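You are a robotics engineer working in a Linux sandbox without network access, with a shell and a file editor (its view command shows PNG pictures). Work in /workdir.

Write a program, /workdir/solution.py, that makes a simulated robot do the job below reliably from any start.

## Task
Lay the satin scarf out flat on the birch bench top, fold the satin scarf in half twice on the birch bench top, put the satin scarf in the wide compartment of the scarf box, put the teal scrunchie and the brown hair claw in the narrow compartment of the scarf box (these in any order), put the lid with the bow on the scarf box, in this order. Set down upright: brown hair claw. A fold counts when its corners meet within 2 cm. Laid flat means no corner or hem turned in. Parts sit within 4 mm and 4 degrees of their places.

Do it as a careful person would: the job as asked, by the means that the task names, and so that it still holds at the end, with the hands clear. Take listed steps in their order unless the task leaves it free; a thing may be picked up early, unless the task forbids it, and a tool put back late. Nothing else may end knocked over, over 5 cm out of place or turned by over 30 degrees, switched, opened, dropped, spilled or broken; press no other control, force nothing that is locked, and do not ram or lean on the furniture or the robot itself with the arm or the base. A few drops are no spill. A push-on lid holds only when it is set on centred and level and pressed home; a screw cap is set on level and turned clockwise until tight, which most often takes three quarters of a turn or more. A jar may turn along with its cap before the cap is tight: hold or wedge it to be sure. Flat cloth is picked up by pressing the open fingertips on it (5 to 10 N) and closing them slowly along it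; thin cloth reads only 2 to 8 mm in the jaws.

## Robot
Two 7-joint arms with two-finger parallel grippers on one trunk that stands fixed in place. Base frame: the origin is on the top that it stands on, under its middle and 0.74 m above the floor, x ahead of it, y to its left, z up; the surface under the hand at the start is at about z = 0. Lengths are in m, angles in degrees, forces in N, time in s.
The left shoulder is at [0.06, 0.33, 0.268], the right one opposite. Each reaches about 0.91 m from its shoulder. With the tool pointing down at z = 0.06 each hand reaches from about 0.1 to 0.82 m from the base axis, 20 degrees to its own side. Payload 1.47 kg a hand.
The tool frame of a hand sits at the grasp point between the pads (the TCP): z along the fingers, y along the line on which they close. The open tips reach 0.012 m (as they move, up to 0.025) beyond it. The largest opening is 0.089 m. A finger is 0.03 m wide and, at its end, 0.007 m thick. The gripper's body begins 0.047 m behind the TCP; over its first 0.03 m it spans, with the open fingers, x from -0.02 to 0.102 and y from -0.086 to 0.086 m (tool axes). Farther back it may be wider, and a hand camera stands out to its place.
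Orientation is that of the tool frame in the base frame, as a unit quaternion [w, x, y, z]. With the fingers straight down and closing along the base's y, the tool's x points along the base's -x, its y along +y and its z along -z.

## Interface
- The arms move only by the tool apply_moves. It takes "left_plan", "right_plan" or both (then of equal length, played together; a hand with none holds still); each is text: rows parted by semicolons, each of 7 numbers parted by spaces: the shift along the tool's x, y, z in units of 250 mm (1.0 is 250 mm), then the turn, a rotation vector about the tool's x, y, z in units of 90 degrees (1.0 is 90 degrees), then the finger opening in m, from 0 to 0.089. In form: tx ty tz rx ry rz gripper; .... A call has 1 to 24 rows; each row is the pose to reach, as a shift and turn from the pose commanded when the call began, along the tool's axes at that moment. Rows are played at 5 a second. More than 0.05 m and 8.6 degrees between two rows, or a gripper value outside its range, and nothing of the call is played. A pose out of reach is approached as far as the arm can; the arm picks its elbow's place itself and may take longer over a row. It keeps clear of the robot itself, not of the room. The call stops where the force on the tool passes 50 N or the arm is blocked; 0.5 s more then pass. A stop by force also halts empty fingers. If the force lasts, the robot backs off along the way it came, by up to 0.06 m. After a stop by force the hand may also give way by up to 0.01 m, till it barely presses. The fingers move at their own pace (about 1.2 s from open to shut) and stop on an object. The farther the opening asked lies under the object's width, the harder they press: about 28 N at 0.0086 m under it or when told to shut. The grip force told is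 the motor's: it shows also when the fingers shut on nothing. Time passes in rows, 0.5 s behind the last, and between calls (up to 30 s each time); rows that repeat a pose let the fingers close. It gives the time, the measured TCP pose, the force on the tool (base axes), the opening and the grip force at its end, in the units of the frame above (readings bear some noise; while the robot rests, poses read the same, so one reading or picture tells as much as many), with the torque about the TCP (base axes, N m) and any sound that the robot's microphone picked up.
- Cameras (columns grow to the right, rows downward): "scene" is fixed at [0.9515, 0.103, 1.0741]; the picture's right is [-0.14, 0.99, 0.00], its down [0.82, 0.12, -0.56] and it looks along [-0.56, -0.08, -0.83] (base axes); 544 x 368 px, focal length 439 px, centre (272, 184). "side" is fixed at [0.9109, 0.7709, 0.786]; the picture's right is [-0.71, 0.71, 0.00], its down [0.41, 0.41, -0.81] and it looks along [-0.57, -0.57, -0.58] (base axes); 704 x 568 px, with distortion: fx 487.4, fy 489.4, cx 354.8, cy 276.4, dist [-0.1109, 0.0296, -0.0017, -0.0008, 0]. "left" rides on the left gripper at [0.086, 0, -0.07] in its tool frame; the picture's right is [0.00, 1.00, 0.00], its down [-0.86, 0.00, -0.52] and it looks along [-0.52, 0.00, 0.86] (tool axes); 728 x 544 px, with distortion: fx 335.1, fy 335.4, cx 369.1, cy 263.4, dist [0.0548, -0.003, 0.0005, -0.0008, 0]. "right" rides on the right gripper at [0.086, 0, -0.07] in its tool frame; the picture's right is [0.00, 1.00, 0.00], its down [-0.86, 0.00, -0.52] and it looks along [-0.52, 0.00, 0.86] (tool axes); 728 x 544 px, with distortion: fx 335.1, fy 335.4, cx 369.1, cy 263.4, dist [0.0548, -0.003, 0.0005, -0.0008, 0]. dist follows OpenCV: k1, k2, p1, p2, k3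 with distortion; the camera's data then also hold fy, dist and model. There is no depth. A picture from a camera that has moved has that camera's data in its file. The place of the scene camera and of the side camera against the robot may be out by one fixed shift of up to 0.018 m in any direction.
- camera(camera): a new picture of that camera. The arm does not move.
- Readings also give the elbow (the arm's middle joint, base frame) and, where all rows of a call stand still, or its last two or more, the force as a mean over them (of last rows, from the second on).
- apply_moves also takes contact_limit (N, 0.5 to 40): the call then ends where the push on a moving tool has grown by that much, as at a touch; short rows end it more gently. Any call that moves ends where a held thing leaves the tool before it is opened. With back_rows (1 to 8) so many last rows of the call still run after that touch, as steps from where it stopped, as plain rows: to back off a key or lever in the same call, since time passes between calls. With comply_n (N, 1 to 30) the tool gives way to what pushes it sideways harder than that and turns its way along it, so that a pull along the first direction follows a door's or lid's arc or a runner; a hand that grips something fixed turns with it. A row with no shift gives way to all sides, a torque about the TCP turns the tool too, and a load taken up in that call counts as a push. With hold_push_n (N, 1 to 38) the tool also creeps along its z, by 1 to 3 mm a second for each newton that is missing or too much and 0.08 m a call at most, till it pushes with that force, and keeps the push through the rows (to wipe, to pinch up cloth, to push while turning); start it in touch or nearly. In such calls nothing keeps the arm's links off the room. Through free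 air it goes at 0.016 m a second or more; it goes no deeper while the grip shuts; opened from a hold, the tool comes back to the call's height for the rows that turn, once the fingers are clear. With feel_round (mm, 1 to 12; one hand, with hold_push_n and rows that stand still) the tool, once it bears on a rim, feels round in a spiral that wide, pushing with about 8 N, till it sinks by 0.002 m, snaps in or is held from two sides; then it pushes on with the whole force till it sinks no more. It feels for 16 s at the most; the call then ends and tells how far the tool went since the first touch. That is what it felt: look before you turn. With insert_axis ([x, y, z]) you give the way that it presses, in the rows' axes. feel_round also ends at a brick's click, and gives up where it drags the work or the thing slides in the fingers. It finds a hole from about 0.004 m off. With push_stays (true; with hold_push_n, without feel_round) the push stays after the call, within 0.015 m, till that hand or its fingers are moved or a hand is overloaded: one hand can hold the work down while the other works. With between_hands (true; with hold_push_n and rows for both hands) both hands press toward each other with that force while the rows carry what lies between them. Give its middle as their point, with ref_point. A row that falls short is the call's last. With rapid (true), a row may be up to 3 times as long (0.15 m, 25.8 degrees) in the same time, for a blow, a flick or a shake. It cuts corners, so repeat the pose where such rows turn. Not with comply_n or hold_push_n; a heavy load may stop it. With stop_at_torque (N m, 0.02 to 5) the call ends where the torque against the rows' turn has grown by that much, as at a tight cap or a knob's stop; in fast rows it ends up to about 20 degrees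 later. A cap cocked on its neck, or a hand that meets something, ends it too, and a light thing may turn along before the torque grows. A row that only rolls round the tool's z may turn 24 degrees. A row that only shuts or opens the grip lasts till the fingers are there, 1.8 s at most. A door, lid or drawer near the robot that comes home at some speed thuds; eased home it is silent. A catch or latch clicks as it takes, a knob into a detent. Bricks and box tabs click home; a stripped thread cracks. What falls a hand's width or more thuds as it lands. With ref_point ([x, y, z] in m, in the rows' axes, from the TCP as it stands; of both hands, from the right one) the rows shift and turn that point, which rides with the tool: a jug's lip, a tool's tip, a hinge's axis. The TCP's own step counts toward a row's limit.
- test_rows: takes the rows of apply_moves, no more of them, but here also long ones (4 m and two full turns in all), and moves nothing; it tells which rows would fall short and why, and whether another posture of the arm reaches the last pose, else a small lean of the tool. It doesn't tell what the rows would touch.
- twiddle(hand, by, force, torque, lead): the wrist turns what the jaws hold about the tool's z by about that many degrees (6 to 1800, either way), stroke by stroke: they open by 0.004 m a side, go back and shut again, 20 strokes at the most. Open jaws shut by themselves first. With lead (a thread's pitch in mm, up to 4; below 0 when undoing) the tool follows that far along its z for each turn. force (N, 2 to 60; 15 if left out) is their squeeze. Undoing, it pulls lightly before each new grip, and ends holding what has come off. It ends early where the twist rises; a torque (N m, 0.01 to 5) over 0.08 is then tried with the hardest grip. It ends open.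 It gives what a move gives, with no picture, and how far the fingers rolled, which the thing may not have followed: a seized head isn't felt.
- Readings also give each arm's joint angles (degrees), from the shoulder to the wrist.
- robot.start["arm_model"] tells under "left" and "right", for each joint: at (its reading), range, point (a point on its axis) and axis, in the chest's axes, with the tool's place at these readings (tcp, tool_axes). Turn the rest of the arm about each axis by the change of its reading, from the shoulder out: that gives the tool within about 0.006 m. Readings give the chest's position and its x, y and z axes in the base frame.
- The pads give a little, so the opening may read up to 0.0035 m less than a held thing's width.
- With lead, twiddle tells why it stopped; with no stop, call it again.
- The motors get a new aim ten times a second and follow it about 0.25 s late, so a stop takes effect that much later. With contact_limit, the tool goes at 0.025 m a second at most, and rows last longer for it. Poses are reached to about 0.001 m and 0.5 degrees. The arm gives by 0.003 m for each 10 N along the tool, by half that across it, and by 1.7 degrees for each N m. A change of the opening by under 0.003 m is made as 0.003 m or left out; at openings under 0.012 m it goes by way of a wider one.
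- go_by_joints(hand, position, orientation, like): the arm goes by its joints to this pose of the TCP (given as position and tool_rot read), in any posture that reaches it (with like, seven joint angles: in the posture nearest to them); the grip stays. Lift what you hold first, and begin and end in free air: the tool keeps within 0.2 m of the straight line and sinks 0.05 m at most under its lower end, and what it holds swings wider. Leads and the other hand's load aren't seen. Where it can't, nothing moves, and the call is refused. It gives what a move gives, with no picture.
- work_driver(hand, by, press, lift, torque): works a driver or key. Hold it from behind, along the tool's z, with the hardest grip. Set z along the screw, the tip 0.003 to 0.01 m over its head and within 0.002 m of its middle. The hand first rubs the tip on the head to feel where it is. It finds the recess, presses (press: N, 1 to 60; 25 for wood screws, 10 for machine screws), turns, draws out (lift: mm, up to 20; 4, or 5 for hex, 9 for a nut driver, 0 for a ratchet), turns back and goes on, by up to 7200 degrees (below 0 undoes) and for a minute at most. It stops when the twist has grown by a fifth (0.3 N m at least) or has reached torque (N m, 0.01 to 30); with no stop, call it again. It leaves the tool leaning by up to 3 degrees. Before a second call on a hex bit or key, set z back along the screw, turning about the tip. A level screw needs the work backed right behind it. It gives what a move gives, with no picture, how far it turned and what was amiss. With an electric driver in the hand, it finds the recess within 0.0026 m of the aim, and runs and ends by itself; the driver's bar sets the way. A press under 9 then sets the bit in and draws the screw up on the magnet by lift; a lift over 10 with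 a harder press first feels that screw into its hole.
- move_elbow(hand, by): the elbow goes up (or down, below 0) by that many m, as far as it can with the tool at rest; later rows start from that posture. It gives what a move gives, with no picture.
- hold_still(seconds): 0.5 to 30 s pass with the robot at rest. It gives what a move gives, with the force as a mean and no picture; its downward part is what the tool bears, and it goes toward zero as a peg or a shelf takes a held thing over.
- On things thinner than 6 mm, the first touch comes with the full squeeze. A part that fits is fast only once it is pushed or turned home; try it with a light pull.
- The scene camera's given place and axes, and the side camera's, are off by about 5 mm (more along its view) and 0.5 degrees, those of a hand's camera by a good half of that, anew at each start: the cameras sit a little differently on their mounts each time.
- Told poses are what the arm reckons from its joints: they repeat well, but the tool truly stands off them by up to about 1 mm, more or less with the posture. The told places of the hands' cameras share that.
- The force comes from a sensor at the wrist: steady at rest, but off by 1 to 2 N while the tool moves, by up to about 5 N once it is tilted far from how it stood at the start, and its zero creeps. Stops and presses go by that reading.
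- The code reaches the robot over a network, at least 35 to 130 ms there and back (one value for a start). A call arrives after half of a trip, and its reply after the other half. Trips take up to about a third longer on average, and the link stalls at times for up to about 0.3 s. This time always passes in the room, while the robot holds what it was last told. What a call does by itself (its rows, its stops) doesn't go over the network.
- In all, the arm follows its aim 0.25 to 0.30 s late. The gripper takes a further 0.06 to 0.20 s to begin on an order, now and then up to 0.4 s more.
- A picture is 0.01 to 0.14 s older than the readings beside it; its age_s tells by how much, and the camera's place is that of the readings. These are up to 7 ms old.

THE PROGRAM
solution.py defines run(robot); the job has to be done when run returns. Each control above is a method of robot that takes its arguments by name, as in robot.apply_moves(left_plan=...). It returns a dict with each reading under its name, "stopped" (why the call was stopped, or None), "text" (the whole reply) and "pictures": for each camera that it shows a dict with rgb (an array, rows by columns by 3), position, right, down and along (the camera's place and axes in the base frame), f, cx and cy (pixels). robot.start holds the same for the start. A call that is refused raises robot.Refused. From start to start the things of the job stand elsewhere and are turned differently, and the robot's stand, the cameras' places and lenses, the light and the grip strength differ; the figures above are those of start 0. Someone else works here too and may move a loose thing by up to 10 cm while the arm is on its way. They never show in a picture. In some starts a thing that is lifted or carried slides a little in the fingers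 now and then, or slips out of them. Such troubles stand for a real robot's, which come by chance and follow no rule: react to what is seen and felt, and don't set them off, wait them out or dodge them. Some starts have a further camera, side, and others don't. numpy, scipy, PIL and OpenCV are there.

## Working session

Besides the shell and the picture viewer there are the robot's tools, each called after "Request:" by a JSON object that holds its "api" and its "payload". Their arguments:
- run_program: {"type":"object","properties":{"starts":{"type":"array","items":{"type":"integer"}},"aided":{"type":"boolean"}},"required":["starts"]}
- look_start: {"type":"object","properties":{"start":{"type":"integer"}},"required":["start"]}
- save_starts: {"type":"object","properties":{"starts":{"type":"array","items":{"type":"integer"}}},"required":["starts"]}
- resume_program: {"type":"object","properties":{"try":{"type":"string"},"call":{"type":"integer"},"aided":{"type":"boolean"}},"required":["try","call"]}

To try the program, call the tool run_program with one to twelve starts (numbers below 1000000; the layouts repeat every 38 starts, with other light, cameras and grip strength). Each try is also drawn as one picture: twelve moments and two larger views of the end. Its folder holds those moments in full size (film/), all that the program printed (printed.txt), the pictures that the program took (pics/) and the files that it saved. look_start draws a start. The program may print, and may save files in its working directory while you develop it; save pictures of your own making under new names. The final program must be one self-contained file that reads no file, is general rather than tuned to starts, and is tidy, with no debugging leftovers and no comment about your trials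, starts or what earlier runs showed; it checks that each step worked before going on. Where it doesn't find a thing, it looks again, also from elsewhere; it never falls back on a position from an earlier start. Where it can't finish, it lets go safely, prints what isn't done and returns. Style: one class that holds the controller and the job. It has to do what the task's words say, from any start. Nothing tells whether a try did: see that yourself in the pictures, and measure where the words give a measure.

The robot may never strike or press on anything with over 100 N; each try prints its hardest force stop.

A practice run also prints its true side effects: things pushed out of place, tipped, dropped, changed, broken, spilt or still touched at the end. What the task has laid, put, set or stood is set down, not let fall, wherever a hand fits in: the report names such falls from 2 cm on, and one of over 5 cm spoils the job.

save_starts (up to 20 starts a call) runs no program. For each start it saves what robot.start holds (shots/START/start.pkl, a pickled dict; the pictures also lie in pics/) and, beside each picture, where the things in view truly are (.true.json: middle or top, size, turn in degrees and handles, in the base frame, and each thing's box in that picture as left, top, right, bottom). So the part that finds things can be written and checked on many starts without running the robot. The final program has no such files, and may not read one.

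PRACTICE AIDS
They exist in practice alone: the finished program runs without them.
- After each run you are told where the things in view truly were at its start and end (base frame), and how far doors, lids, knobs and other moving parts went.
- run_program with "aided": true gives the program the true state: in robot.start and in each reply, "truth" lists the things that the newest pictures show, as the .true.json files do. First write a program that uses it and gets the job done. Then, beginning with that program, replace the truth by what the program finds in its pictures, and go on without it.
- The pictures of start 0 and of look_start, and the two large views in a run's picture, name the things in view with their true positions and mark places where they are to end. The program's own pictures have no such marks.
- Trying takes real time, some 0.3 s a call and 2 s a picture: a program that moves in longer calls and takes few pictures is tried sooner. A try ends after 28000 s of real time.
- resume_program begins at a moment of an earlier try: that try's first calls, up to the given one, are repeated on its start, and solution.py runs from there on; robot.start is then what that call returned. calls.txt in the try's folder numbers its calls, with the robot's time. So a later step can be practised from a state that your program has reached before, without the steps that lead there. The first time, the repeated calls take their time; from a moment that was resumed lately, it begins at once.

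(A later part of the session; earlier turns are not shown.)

Request:
{"api": "run_program", "payload": {"starts": [14,21,23,24,26,17,0,7,8,16,86,27], "aided": true}}

```text
start 14: the program ran to its end; ended at 75 s after 57 calls; force stops 0; side effects: none; picture: runs/018_start14/film.png
truly, at the start (base frame, m): satin scarf middle [0.429, 0.034, 0.021], its own corners [[0.418, -0.049, 0.0], [0.537, 0.026, 0.006], [0.466, 0.156, 0.004], [0.303, -0.003, 0.0]], 31% lying open; birch bench top top [0.288, 0.164, 0.0], turned 45.0 degrees; wide compartment of the scarf box top [0.563, 0.155, 0.004], turned 144.0 degrees; teal scrunchie middle [0.45, 0.367, 0.014], its own corners [[0.45, 0.395, 0.015], [0.422, 0.362, 0.013], [0.459, 0.341, 0.013], [0.474, 0.385, 0.014]], 71% lying open; narrow compartment of the scarf box top [0.647, 0.271, 0.004], turned 144.0 degrees; brown hair claw middle [0.413, 0.292, 0.019], turned -108.0 degrees; scarf box middle [0.585, 0.185, 0.021], turned 144.0 degrees; scarf box lid middle [0.264, -0.194, 0.021], turned 118.0 degrees; small dish middle [0.432, 0.33, 0.005], turned -116.0 degrees; right window handle middle [0.182, 0.717, 0.607], turned to 0.0 degrees (shut 0.0, open 90.0)
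truly, at the end (base frame, m): satin scarf middle [0.429, 0.034, 0.021], its own corners [[0.418, -0.049, 0.0], [0.537, 0.026, 0.006], [0.467, 0.157, 0.004], [0.303, -0.003, 0.0]], 31% lying open; birch bench top top [0.288, 0.164, 0.0], turned 45.0 degrees; wide compartment of the scarf box top [0.563, 0.155, 0.004], turned 144.0 degrees; teal scrunchie middle [0.683, 0.245, 0.013], its own corners [[0.686, 0.273, 0.015], [0.655, 0.243, 0.013], [0.69, 0.218, 0.013], [0.708, 0.261, 0.014]], 69% lying open; narrow compartment of the scarf box top [0.647, 0.271, 0.004], turned 144.0 degrees; brown hair claw middle [0.611, 0.297, 0.019], turned -126.0 degrees; scarf box middle [0.585, 0.185, 0.021], turned 144.0 degrees; scarf box lid middle [0.283, -0.172, 0.021], turned 119.0 degrees; small dish middle [0.432, 0.33, 0.005], turned -116.0 degrees
truly, parts that move: right window handle turns from 0 (shut) to 90 (open) degrees: 0 at the start, 0 to 0 on the way, 0 at the end

start 21: the program ran to its end; ended at 70 s after 54 calls; force stops 0; side effects: none; picture: runs/018_start21/film.png
truly, at the start (base frame, m): satin scarf middle [0.448, 0.045, 0.018], its own corners [[0.423, -0.044, 0.0], [0.549, 0.004, 0.0], [0.408, 0.153, 0.0], [0.317, 0.027, 0.003]], 31% lying open; birch bench top top [0.288, 0.164, 0.0], turned 45.0 degrees; wide compartment of the scarf box top [0.646, 0.245, 0.004], turned 49.0 degrees; teal scrunchie middle [0.459, 0.38, 0.014], its own corners [[0.438, 0.361, 0.015], [0.482, 0.361, 0.013], [0.473, 0.404, 0.013], [0.43, 0.385, 0.014]], 71% lying open; narrow compartment of the scarf box top [0.754, 0.15, 0.004], turned 49.0 degrees; brown hair claw middle [0.54, 0.402, 0.019], turned 23.0 degrees; scarf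 box middle [0.674, 0.22, 0.021], turned 49.0 degrees; scarf box lid middle [0.231, -0.158, 0.021], turned 137.0 degrees; small dish middle [0.499, 0.391, 0.005], turned 15.0 degrees; right window handle middle [0.182, 0.717, 0.607], turned to 0.0 degrees (shut 0.0, open 90.0)
truly, at the end (base frame, m): satin scarf middle [0.448, 0.045, 0.018], its own corners [[0.423, -0.044, 0.0], [0.549, 0.004, 0.0], [0.408, 0.153, 0.0], [0.317, 0.027, 0.003]], 31% lying open; birch bench top top [0.288, 0.164, 0.0], turned 45.0 degrees; wide compartment of the scarf box top [0.645, 0.244, 0.004], turned 49.0 degrees; teal scrunchie middle [0.725, 0.115, 0.013], its own corners [[0.711, 0.092, 0.015], [0.752, 0.104, 0.013], [0.731, 0.142, 0.013], [0.696, 0.113, 0.014]], 70% lying open; narrow compartment of the scarf box top [0.754, 0.15, 0.004], turned 49.0 degrees; brown hair claw middle [0.783, 0.183, 0.019], turned -41.0 degrees; scarf box middle [0.673, 0.22, 0.021], turned 49.0 degrees; scarf box lid middle [0.672, 0.219, 0.049], turned 49.0 degrees; small dish middle [0.499, 0.391, 0.005], turned 15.0 degrees
truly, parts that move: right window handle turns from 0 (shut) to 90 (open) degrees: 0 at the start, 0 to 0 on the way, 0 at the end

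start 23: the program ran to its end; ended at 73 s after 54 calls; force stops 0; side effects: none; picture: runs/018_start23/film.png
truly, at the start (base frame, m): satin scarf middle [0.289, 0.154, 0.019], its own corners [[0.265, 0.068, 0.0], [0.365, 0.175, 0.005], [0.248, 0.258, 0.0], [0.164, 0.132, 0.0]], 31% lying open; birch bench top top [0.217, 0.235, 0.0], turned 45.0 degrees; wide compartment of the scarf box top [0.588, 0.303, 0.004], turned 43.0 degrees; teal scrunchie middle [0.372, 0.346, 0.014], its own corners [[0.393, 0.328, 0.015], [0.387, 0.371, 0.013], [0.346, 0.357, 0.013], [0.37, 0.317, 0.014]], 70% lying open; narrow compartment of the scarf box top [0.686, 0.198, 0.004], turned 43.0 degrees; brown hair claw middle [0.34, 0.424, 0.019], turned 120.0 degrees; scarf box middle [0.613, 0.276, 0.021], turned 43.0 degrees; scarf box lid middle [0.161, -0.148, 0.021], turned 50.0 degrees; small dish middle [0.356, 0.385, 0.005], turned 112.0 degrees
truly, at the end (base frame, m): satin scarf middle [0.289, 0.154, 0.019], its own corners [[0.265, 0.068, 0.0], [0.365, 0.176, 0.004], [0.248, 0.258, 0.0], [0.164, 0.132, 0.0]], 31% lying open; birch bench top top [0.217, 0.235, 0.0], turned 45.0 degrees; wide compartment of the scarf box top [0.588, 0.303, 0.004], turned 43.0 degrees; teal scrunchie middle [0.655, 0.167, 0.013], its own corners [[0.683, 0.167, 0.015], [0.65, 0.196, 0.013], [0.629, 0.158, 0.013], [0.673, 0.144, 0.014]], 70% lying open; narrow compartment of the scarf box top [0.686, 0.198, 0.004], turned 43.0 degrees; brown hair claw middle [0.719, 0.228, 0.019], turned 133.0 degrees; scarf box middle [0.613, 0.276, 0.021], turned 43.0 degrees; scarf box lid middle [0.614, 0.277, 0.049], turned 43.0 degrees; small dish middle [0.356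, 0.385, 0.005], turned 112.0 degrees

start 24: the program ran to its end; ended at 73 s after 54 calls; force stops 0; side effects: none; picture: runs/018_start24/film.png
truly, at the start (base frame, m): satin scarf middle [0.264, 0.105, 0.019], its own corners [[0.277, 0.03, 0.0], [0.371, 0.112, 0.0], [0.22, 0.18, 0.0], [0.085, 0.043, 0.0]], 36% lying open; birch bench top top [0.217, 0.235, 0.0], turned 45.0 degrees; wide compartment of the scarf box top [0.613, 0.327, 0.004], turned 40.0 degrees; teal scrunchie middle [0.388, 0.446, 0.014], its own corners [[0.37, 0.424, 0.015], [0.414, 0.432, 0.013], [0.398, 0.473, 0.013], [0.359, 0.447, 0.014]], 70% lying open; narrow compartment of the scarf box top [0.706, 0.218, 0.004], turned 40.0 degrees; brown hair claw middle [0.464, 0.482, 0.019], turned 33.0 degrees; scarf box middle [0.637, 0.299, 0.021], turned 40.0 degrees; scarf box lid middle [0.18, -0.121, 0.021], turned -39.0 degrees; small dish middle [0.426, 0.464, 0.005], turned 25.0 degrees
truly, at the end (base frame, m): satin scarf middle [0.264, 0.106, 0.019], its own corners [[0.277, 0.03, 0.0], [0.371, 0.112, 0.0], [0.219, 0.186, 0.0], [0.084, 0.042, 0.0]], 37% lying open; birch bench top top [0.217, 0.235, 0.0], turned 45.0 degrees; wide compartment of the scarf box top [0.613, 0.327, 0.004], turned 40.0 degrees; teal scrunchie middle [0.672, 0.188, 0.013], its own corners [[0.658, 0.164, 0.015], [0.699, 0.178, 0.013], [0.677, 0.216, 0.013], [0.643, 0.185, 0.014]], 71% lying open; narrow compartment of the scarf box top [0.706, 0.218, 0.004], turned 40.0 degrees; brown hair claw middle [0.74, 0.246, 0.019], turned -50.0 degrees; scarf box middle [0.637, 0.299, 0.021], turned 40.0 degrees; scarf box lid middle [0.638, 0.3, 0.049], turned 40.0 degrees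; small dish middle [0.426, 0.464, 0.005], turned 25.0 degrees

start 26: the program ran to its end; ended at 83 s after 62 calls; force stops 0; side effects: none; picture: runs/018_start26/film.png
truly, at the start (base frame, m): satin scarf middle [0.429, 0.103, 0.021], its own corners [[0.415, 0.035, 0.0], [0.522, 0.048, 0.0], [0.525, 0.218, 0.004], [0.255, 0.118, 0.0]], 35% lying open; birch bench top top [0.288, 0.164, 0.0], turned 45.0 degrees; wide compartment of the scarf box top [0.68, 0.259, 0.004], turned 38.0 degrees; teal scrunchie middle [0.568, 0.43, 0.014], its own corners [[0.588, 0.449, 0.015], [0.544, 0.447, 0.013], [0.555, 0.404, 0.013], [0.597, 0.425, 0.014]], 73% lying open; narrow compartment of the scarf box top [0.769, 0.146, 0.004], turned 38.0 degrees; brown hair claw middle [0.488, 0.404, 0.019], turned -154.0 degrees; scarf box middle [0.703, 0.23, 0.021], turned 38.0 degrees; scarf box lid middle [0.261, -0.183, 0.021], turned 122.0 degrees; right window handle middle [0.182, 0.717, 0.607], turned to 0.0 degrees (shut 0.0, open 90.0); small dish middle [0.528, 0.417, 0.005], turned -162.0 degrees
truly, at the end (base frame, m): satin scarf middle [0.429, 0.104, 0.02], its own corners [[0.415, 0.035, 0.0], [0.522, 0.048, 0.0], [0.526, 0.221, 0.004], [0.254, 0.117, 0.0]], 36% lying open; birch bench top top [0.288, 0.164, 0.0], turned 45.0 degrees; wide compartment of the scarf box top [0.68, 0.259, 0.004], turned 38.0 degrees; teal scrunchie middle [0.733, 0.119, 0.013], its own corners [[0.75, 0.141, 0.015], [0.708, 0.134, 0.013], [0.723, 0.093, 0.013], [0.762, 0.118, 0.014]], 69% lying open; narrow compartment of the scarf box top [0.769, 0.146, 0.004], turned 38.0 degrees; brown hair claw middle [0.804, 0.174, 0.019], turned 128.0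 degrees; scarf box middle [0.703, 0.23, 0.021], turned 38.0 degrees; scarf box lid middle [0.705, 0.227, 0.056], turned 38.0 degrees; small dish middle [0.528, 0.417, 0.005], turned -162.0 degrees
truly, parts that move: right window handle turns from 0 (shut) to 90 (open) degrees: 0 at the start, 0 to 0 on the way, 0 at the end

start 17: the program ran to its end; ended at 68 s after 54 calls; force stops 0; side effects: none; picture: runs/018_start17/film.png
truly, at the start (base frame, m): satin scarf middle [0.429, 0.012, 0.019], its own corners [[0.416, -0.089, 0.0], [0.51, 0.018, 0.0], [0.379, 0.121, 0.0], [0.283, 0.003, 0.002]], 33% lying open; birch bench top top [0.288, 0.164, 0.0], turned 45.0 degrees; wide compartment of the scarf box top [0.669, 0.168, 0.004], turned -47.0 degrees; teal scrunchie middle [0.459, 0.338, 0.014], its own corners [[0.454, 0.366, 0.015], [0.431, 0.329, 0.013], [0.472, 0.313, 0.013], [0.479, 0.359, 0.014]], 72% lying open; narrow compartment of the scarf box top [0.563, 0.072, 0.004], turned -47.0 degrees; brown hair claw middle [0.433, 0.258, 0.019], turned -99.0 degrees; scarf box middle [0.642, 0.143, 0.021], turned -47.0 degrees; scarf box lid middle [0.262, -0.202, 0.021], turned 52.0 degrees; small dish middle [0.446, 0.298, 0.005], turned -107.0 degrees
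truly, at the end (base frame, m): satin scarf middle [0.429, 0.013, 0.019], its own corners [[0.416, -0.089, 0.0], [0.51, 0.018, 0.0], [0.379, 0.121, 0.0], [0.282, 0.005, 0.001]], 33% lying open; birch bench top top [0.288, 0.164, 0.0], turned 45.0 degrees; wide compartment of the scarf box top [0.67, 0.169, 0.004], turned -47.0 degrees; teal scrunchie middle [0.533, 0.106, 0.013], its own corners [[0.537, 0.133, 0.015], [0.504, 0.104, 0.013], [0.539, 0.078, 0.013], [0.559, 0.12, 0.014]], 72% lying open; narrow compartment of the scarf box top [0.564, 0.071, 0.004], turned -47.0 degrees; brown hair claw middle [0.594, 0.038, 0.019], turned -137.0 degrees; scarf box middle [0.642, 0.143, 0.021], turned -47.0 degrees; scarf box lid middle [0.642, 0.144, 0.049], turned 133.0 degrees; small dish middle [0.446, 0.298, 0.005], turned -107.0 degrees

start 0: the program ran to its end; ended at 49 s after 39 calls; force stops 0; side effects: none; picture: runs/018_start0/film.png
truly, at the start (base frame, m): satin scarf middle [0.338, -0.008, 0.018], its own corners [[0.383, -0.082, 0.0], [0.427, 0.051, 0.0], [0.265, 0.127, 0.003], [0.215, -0.097, 0.0]], 30% lying open; birch bench top top [0.238, -0.03, 0.0], turned 90.0 degrees; wide compartment of the scarf box top [0.529, 0.207, 0.004], turned -81.0 degrees; teal scrunchie middle [0.19, 0.232, 0.014], its own corners [[0.167, 0.249, 0.015], [0.176, 0.206, 0.013], [0.216, 0.223, 0.013], [0.19, 0.261, 0.014]], 72% lying open; narrow compartment of the scarf box top [0.387, 0.185, 0.004], turned -81.0 degrees; brown hair claw middle [0.227, 0.156, 0.019], turned -56.0 degrees; scarf box middle [0.493, 0.201, 0.021], turned -81.0 degrees; scarf box lid middle [0.484, -0.345, 0.021], turned 102.0 degrees; small dish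 middle [0.208, 0.194, 0.005], turned -64.0 degrees
truly, at the end (base frame, m): satin scarf middle [0.338, -0.008, 0.018], its own corners [[0.383, -0.082, 0.0], [0.427, 0.051, 0.0], [0.265, 0.127, 0.003], [0.215, -0.097, 0.0]], 30% lying open; birch bench top top [0.238, -0.03, 0.0], turned 90.0 degrees; wide compartment of the scarf box top [0.529, 0.207, 0.004], turned -81.0 degrees; teal scrunchie middle [0.38, 0.228, 0.013], its own corners [[0.352, 0.225, 0.015], [0.388, 0.2, 0.013], [0.405, 0.24, 0.013], [0.36, 0.249, 0.014]], 69% lying open; narrow compartment of the scarf box top [0.387, 0.185, 0.004], turned -81.0 degrees; brown hair claw middle [0.394, 0.14, 0.019], turned 9.0 degrees; scarf box middle [0.493, 0.201, 0.021], turned -81.0 degrees; scarf box lid middle [0.484, -0.345, 0.021], turned 102.0 degrees; small dish middle [0.208, 0.194, 0.005], turned -64.0 degrees; red scrunchie middle [0.24, -0.464, 0.014], its own corners [[0.263, -0.48, 0.014], [0.26, -0.444, 0.013], [0.216, -0.447, 0.013], [0.217, -0.48, 0.014]], 71% lying open; pink hair claw middle [0.24, -0.546, 0.019], turned 90.0 degrees; order tray middle [0.195, -0.505, 0.006], turned 90.0 degrees; ribbon reel middle [0.15, -0.464, 0.015], turned 90.0 degrees; hair pin tin middle [0.15, -0.546, 0.014], turned 90.0 degrees
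crash

start 7: the program ran to its end; ended at 44 s after 39 calls; force stops 0; side effects: none; picture: runs/018_start7/film.png
truly, at the start (base frame, m): satin scarf middle [0.374, 0.011, 0.019], its own corners [[0.419, -0.051, 0.0], [0.482, 0.057, 0.0], [0.306, 0.172, 0.004], [0.247, -0.104, 0.0]], 39% lying open; birch bench top top [0.238, -0.03, 0.0], turned 90.0 degrees; wide compartment of the scarf box top [0.52, 0.219, 0.004], turned -75.0 degrees; teal scrunchie middle [0.241, 0.217, 0.014], its own corners [[0.261, 0.197, 0.015], [0.258, 0.241, 0.013], [0.216, 0.229, 0.013], [0.237, 0.188, 0.014]], 69% lying open; narrow compartment of the scarf box top [0.381, 0.183, 0.004], turned -75.0 degrees; brown hair claw middle [0.214, 0.296, 0.019], turned 117.0 degrees; scarf box middle [0.484, 0.21, 0.021], turned -75.0 degrees; scarf box lid middle [0.46, -0.308, 0.021], turned -12.0 degrees; small dish middle [0.228, 0.257, 0.005], turned 109.0 degrees
truly, at the end (base frame, m): satin scarf middle [0.374, 0.011, 0.019], its own corners [[0.419, -0.05, 0.0], [0.482, 0.057, 0.0], [0.306, 0.172, 0.004], [0.247, -0.104, 0.0]], 39% lying open; birch bench top top [0.238, -0.03, 0.0], turned 90.0 degrees; wide compartment of the scarf box top [0.52, 0.219, 0.004], turned -75.0 degrees; teal scrunchie middle [0.368, 0.227, 0.014], its own corners [[0.397, 0.229, 0.015], [0.362, 0.255, 0.013], [0.342, 0.217, 0.013], [0.387, 0.205, 0.014]], 70% lying open; narrow compartment of the scarf box top [0.381, 0.183, 0.004], turned -75.0 degrees; brown hair claw middle [0.392, 0.14, 0.019], turned -165.0 degrees; scarf box middle [0.484, 0.21, 0.021], turned -75.0 degrees; scarf box lid middle [0.46, -0.308, 0.021], turned -12.0 degrees; small dish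 middle [0.228, 0.257, 0.005], turned 109.0 degrees; red scrunchie middle [0.24, -0.464, 0.014], its own corners [[0.263, -0.48, 0.014], [0.26, -0.444, 0.013], [0.216, -0.446, 0.013], [0.217, -0.48, 0.014]], 71% lying open; pink hair claw middle [0.24, -0.546, 0.019], turned 90.0 degrees; order tray middle [0.195, -0.505, 0.006], turned 90.0 degrees; ribbon reel middle [0.15, -0.464, 0.015], turned 90.0 degrees; hair pin tin middle [0.15, -0.546, 0.014], turned 90.0 degrees
crash

start 8: the program ran to its end; ended at 49 s after 39 calls; force stops 0; side effects: none; picture: runs/018_start8/film.png
truly, at the start (base frame, m): satin scarf middle [0.361, -0.009, 0.022], its own corners [[0.384, -0.059, 0.0], [0.404, 0.076, 0.026], [0.331, 0.115, 0.005], [0.223, -0.088, 0.0]], 27% lying open; birch bench top top [0.238, -0.03, 0.0], turned 90.0 degrees; wide compartment of the scarf box top [0.504, 0.163, 0.004], turned -124.0 degrees; teal scrunchie middle [0.221, 0.266, 0.014], its own corners [[0.231, 0.24, 0.015], [0.247, 0.281, 0.013], [0.204, 0.289, 0.013], [0.205, 0.242, 0.014]], 71% lying open; narrow compartment of the scarf box top [0.385, 0.243, 0.004], turned -124.0 degrees; brown hair claw middle [0.232, 0.35, 0.019], turned 91.0 degrees; scarf box middle [0.473, 0.183, 0.021], turned -124.0 degrees; scarf box lid middle [0.461, -0.295, 0.021], turned -4.0 degrees; small dish middle [0.226, 0.308, 0.005], turned 83.0 degrees
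truly, at the end (base frame, m): satin scarf middle [0.361, -0.009, 0.022], its own corners [[0.384, -0.059, 0.0], [0.404, 0.076, 0.026], [0.331, 0.115, 0.005], [0.223, -0.088, 0.0]], 27% lying open; birch bench top top [0.238, -0.03, 0.0], turned 90.0 degrees; wide compartment of the scarf box top [0.504, 0.163, 0.004], turned -124.0 degrees; teal scrunchie middle [0.413, 0.295, 0.013], its own corners [[0.412, 0.267, 0.015], [0.442, 0.299, 0.013], [0.405, 0.322, 0.013], [0.389, 0.278, 0.014]], 70% lying open; narrow compartment of the scarf box top [0.385, 0.243, 0.004], turned -124.0 degrees; brown hair claw middle [0.359, 0.206, 0.019], turned 146.0 degrees; scarf box middle [0.473, 0.183, 0.021], turned -124.0 degrees; scarf box lid middle [0.461, -0.295, 0.021], turned -4.0 degrees; small dish middle [0.226, 0.308, 0.005], turned 83.0 degrees; red scrunchie middle [0.24, -0.464, 0.014], its own corners [[0.263, -0.48, 0.014], [0.26, -0.444, 0.013], [0.216, -0.447, 0.013], [0.217, -0.48, 0.014]], 71% lying open; pink hair claw middle [0.24, -0.546, 0.019], turned 90.0 degrees; order tray middle [0.195, -0.505, 0.006], turned 90.0 degrees; ribbon reel middle [0.15, -0.464, 0.015], turned 90.0 degrees; hair pin tin middle [0.15, -0.546, 0.014], turned 90.0 degrees
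crash

start 16: the program ran to its end; ended at 48 s after 39 calls; force stops 0; side effects: none; picture: runs/018_start16/film.png
truly, at the start (base frame, m): satin scarf middle [0.388, 0.015, 0.025], its own corners [[0.407, -0.074, 0.0], [0.479, 0.055, 0.0], [0.33, 0.098, 0.009], [0.216, 0.001, 0.002]], 32% lying open; birch bench top top [0.238, -0.03, 0.0], turned 90.0 degrees; wide compartment of the scarf box top [0.427, 0.175, 0.004], turned 96.0 degrees; teal scrunchie middle [0.23, 0.284, 0.014], its own corners [[0.214, 0.307, 0.015], [0.21, 0.263, 0.013], [0.253, 0.267, 0.013], [0.239, 0.312, 0.014]], 71% lying open; narrow compartment of the scarf box top [0.57, 0.19, 0.004], turned 96.0 degrees; brown hair claw middle [0.243, 0.201, 0.019], turned -73.0 degrees; scarf box middle [0.464, 0.179, 0.021], turned 96.0 degrees; scarf box lid middle [0.48, -0.412, 0.021], turned 12.0 degrees; small dish middle [0.237, 0.242, 0.005], turned -81.0 degrees
truly, at the end (base frame, m): satin scarf middle [0.388, 0.015, 0.025], its own corners [[0.407, -0.074, 0.0], [0.479, 0.055, 0.0], [0.33, 0.098, 0.009], [0.216, 0.001, 0.002]], 32% lying open; birch bench top top [0.238, -0.03, 0.0], turned 90.0 degrees; wide compartment of the scarf box top [0.427, 0.175, 0.004], turned 96.0 degrees; teal scrunchie middle [0.574, 0.145, 0.013], its own corners [[0.556, 0.166, 0.015], [0.555, 0.122, 0.013], [0.598, 0.13, 0.013], [0.58, 0.173, 0.014]], 70% lying open; narrow compartment of the scarf box top [0.57, 0.19, 0.004], turned 96.0 degrees; brown hair claw middle [0.566, 0.235, 0.019], turned 6.0 degrees; scarf box middle [0.464, 0.179, 0.021], turned 96.0 degrees; scarf box lid middle [0.48, -0.412, 0.021], turned 12.0 degrees; red scrunchie middle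 [0.24, -0.464, 0.014], its own corners [[0.263, -0.48, 0.014], [0.26, -0.444, 0.013], [0.216, -0.447, 0.013], [0.217, -0.48, 0.014]], 71% lying open; pink hair claw middle [0.24, -0.546, 0.019], turned 90.0 degrees; order tray middle [0.195, -0.505, 0.006], turned 90.0 degrees; ribbon reel middle [0.15, -0.464, 0.015], turned 90.0 degrees; hair pin tin middle [0.15, -0.546, 0.014], turned 90.0 degrees; small dish middle [0.237, 0.242, 0.005], turned -81.0 degrees
truly, parts that move: teal postal box right side turns from 90 (shut) to 0 (open) degrees: 0 at the start, 0 to 0 on the way, 0 at the end; teal postal box right front ear turns from 90 (shut) to 0 (open) degrees: -0 at the start, -0 to -0 on the way, -0 at the end; teal postal box right back ear turns from 90 (shut) to 0 (open) degrees: 0 at the start, 0 to 0 on the way, 0 at the end
crash

start 86: the program ran to its end; ended at 46 s after 39 calls; force stops 0; side effects: none; picture: runs/018_start86/film.png
truly, at the start (base frame, m): satin scarf middle [0.338, -0.074, 0.018], its own corners [[0.413, -0.152, 0.0], [0.434, 0.006, 0.001], [0.229, -0.042, 0.0], [0.281, -0.208, 0.0]], 36% lying open; birch bench top top [0.238, -0.03, 0.0], turned 90.0 degrees; wide compartment of the scarf box top [0.454, 0.218, 0.004], turned 91.0 degrees; teal scrunchie middle [0.253, 0.177, 0.014], its own corners [[0.28, 0.172, 0.015], [0.252, 0.206, 0.013], [0.225, 0.172, 0.013], [0.266, 0.151, 0.014]], 70% lying open; narrow compartment of the scarf box top [0.597, 0.219, 0.004], turned 91.0 degrees; brown hair claw middle [0.183, 0.224, 0.019], turned 153.0 degrees; scarf box middle [0.491, 0.218, 0.021], turned 91.0 degrees; scarf box lid middle [0.478, -0.446, 0.021], turned -84.0 degrees;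 small dish middle [0.218, 0.201, 0.005], turned 145.0 degrees
truly, at the end (base frame, m): satin scarf middle [0.338, -0.074, 0.018], its own corners [[0.413, -0.152, 0.0], [0.434, 0.006, 0.001], [0.229, -0.042, 0.0], [0.281, -0.208, 0.0]], 36% lying open; birch bench top top [0.238, -0.03, 0.0], turned 90.0 degrees; wide compartment of the scarf box top [0.454, 0.218, 0.004], turned 91.0 degrees; teal scrunchie middle [0.596, 0.173, 0.013], its own corners [[0.622, 0.184, 0.015], [0.58, 0.197, 0.013], [0.576, 0.154, 0.013], [0.622, 0.159, 0.014]], 70% lying open; narrow compartment of the scarf box top [0.597, 0.219, 0.004], turned 91.0 degrees; brown hair claw middle [0.597, 0.264, 0.019], turned -179.0 degrees; scarf box middle [0.491, 0.218, 0.021], turned 91.0 degrees; scarf box lid middle [0.478, -0.446, 0.021], turned -84.0 degrees; red scrunchie middle [0.24, -0.464, 0.014], its own corners [[0.263, -0.48, 0.014], [0.26, -0.444, 0.013], [0.216, -0.447, 0.013], [0.217, -0.48, 0.014]], 71% lying open; pink hair claw middle [0.24, -0.546, 0.019], turned 90.0 degrees; order tray middle [0.195, -0.505, 0.006], turned 90.0 degrees; ribbon reel middle [0.15, -0.464, 0.015], turned 90.0 degrees; hair pin tin middle [0.15, -0.546, 0.014], turned 90.0 degrees; small dish middle [0.218, 0.201, 0.005], turned 145.0 degrees
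crash

start 27: the program ran to its end; ended at 46 s after 39 calls; force stops 0; side effects: none; picture: runs/018_start27/film.png
truly, at the start (base frame, m): satin scarf middle [0.367, -0.106, 0.017], its own corners [[0.437, -0.137, 0.0], [0.477, -0.033, 0.0], [0.238, -0.069, 0.0], [0.257, -0.214, 0.0]], 40% lying open; birch bench top top [0.238, -0.03, 0.0], turned 90.0 degrees; wide compartment of the scarf box top [0.435, 0.28, 0.004], turned 98.0 degrees; teal scrunchie middle [0.198, 0.23, 0.014], its own corners [[0.201, 0.202, 0.015], [0.226, 0.238, 0.013], [0.186, 0.255, 0.013], [0.177, 0.21, 0.014]], 72% lying open; narrow compartment of the scarf box top [0.577, 0.299, 0.004], turned 98.0 degrees; brown hair claw middle [0.226, 0.309, 0.019], turned 78.0 degrees; scarf box middle [0.472, 0.285, 0.021], turned 98.0 degrees; scarf box lid middle [0.476, -0.423, 0.021], turned -16.0 degrees; small dish middle [0.212, 0.27, 0.005], turned 70.0 degrees
truly, at the end (base frame, m): satin scarf middle [0.367, -0.106, 0.017], its own corners [[0.437, -0.137, 0.0], [0.477, -0.033, 0.0], [0.238, -0.069, 0.0], [0.257, -0.214, 0.0]], 40% lying open; birch bench top top [0.238, -0.03, 0.0], turned 90.0 degrees; wide compartment of the scarf box top [0.435, 0.28, 0.004], turned 98.0 degrees; teal scrunchie middle [0.584, 0.256, 0.013], its own corners [[0.604, 0.236, 0.015], [0.601, 0.279, 0.013], [0.559, 0.269, 0.013], [0.58, 0.227, 0.014]], 70% lying open; narrow compartment of the scarf box top [0.577, 0.299, 0.004], turned 98.0 degrees; brown hair claw middle [0.571, 0.344, 0.019], turned 8.0 degrees; scarf box middle [0.472, 0.285, 0.021], turned 98.0 degrees; scarf box lid middle [0.476, -0.423, 0.021], turned -16.0 degrees; red scrunchie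 middle [0.24, -0.464, 0.014], its own corners [[0.263, -0.48, 0.014], [0.26, -0.444, 0.013], [0.216, -0.446, 0.013], [0.217, -0.48, 0.014]], 71% lying open; pink hair claw middle [0.24, -0.546, 0.019], turned 90.0 degrees; order tray middle [0.195, -0.505, 0.006], turned 90.0 degrees; ribbon reel middle [0.15, -0.464, 0.015], turned 90.0 degrees; hair pin tin middle [0.15, -0.546, 0.014], turned 90.0 degrees; small dish middle [0.212, 0.27, 0.005], turned 70.0 degrees
crash
```

```bash
cd /workdir; ls; ls dev dev/src runs | head -150; wc -l dev/src/*; cat dev/mk.sh
```

```text
dev
pics
runs
shots
solution.py
start0
dev:
an.py
base0.py
base1.py
common.py
e1.py
e10.py
e11.py
e2.py
e3.py
e4.py
e5.py
e6.py
e7.py
e8.py
e9.py
fake.py
job.py
lg.sh
log.txt
m.png
map.png
map.py
mk.sh
mont.py
ov.py
ov0.png
ov1.png
ov2.png
room.py
sm.sh
src
t1.py
t2.py
t3.py
t4.py
wrap.py

dev/src:
a_head.py
b_arm.py
c_see.py
e_scarf.py
f_cloth.py

runs:
003_start3
004_start19
004_start3
004_start6
004_start9
005_start133
005_start171
005_start19
005_start209
005_start247
005_start285
005_start323
005_start361
005_start399
005_start437
005_start57
005_start95
006_start19
006_start3
007_start10
007_start11
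007_start15
007_start18
007_start19
007_start27
007_start28
007_start3
007_start32
007_start35
007_start6
007_start9
008_start10
008_start11
008_start15
008_start18
008_start19
008_start27
008_start28
008_start3
008_start32
008_start35
008_start6
008_start9
009_start41
009_start44
009_start47
009_start48
009_start49
009_start53
009_start56
009_start57
009_start65
009_start66
009_start70
009_start73
010_start103
010_start104
010_start108
010_start111
010_start79
010_start85
010_start86
010_start87
010_start94
010_start95
011_start108
012_start41
013_start41
014_start41
015_start41
016_start41
017_start10
017_start11
017_start15
017_start18
017_start19
017_start27
017_start28
017_start3
017_start32
017_start35
017_start6
017_start9
018_start0
018_start14
018_start16
018_start17
018_start21
018_start23
018_start24
018_start26
018_start27
018_start7
018_start8
018_start86
  108 dev/src/a_head.py
  191 dev/src/b_arm.py
   64 dev/src/c_see.py
   81 dev/src/e_scarf.py
  206 dev/src/f_cloth.py
  650 total
#!/bin/bash
# mk.sh experiment.py : dev build;  mk.sh : final build
cd /workdir
if [ -z "$1" ]; then cat dev/src/*.py > solution.py; else cat dev/src/*.py dev/wrap.py dev/$1 > solution.py; fi
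cat dev/src/*.py > dev/job.py; python3 -m py_compile solution.py && rm -rf __pycache__; date
```

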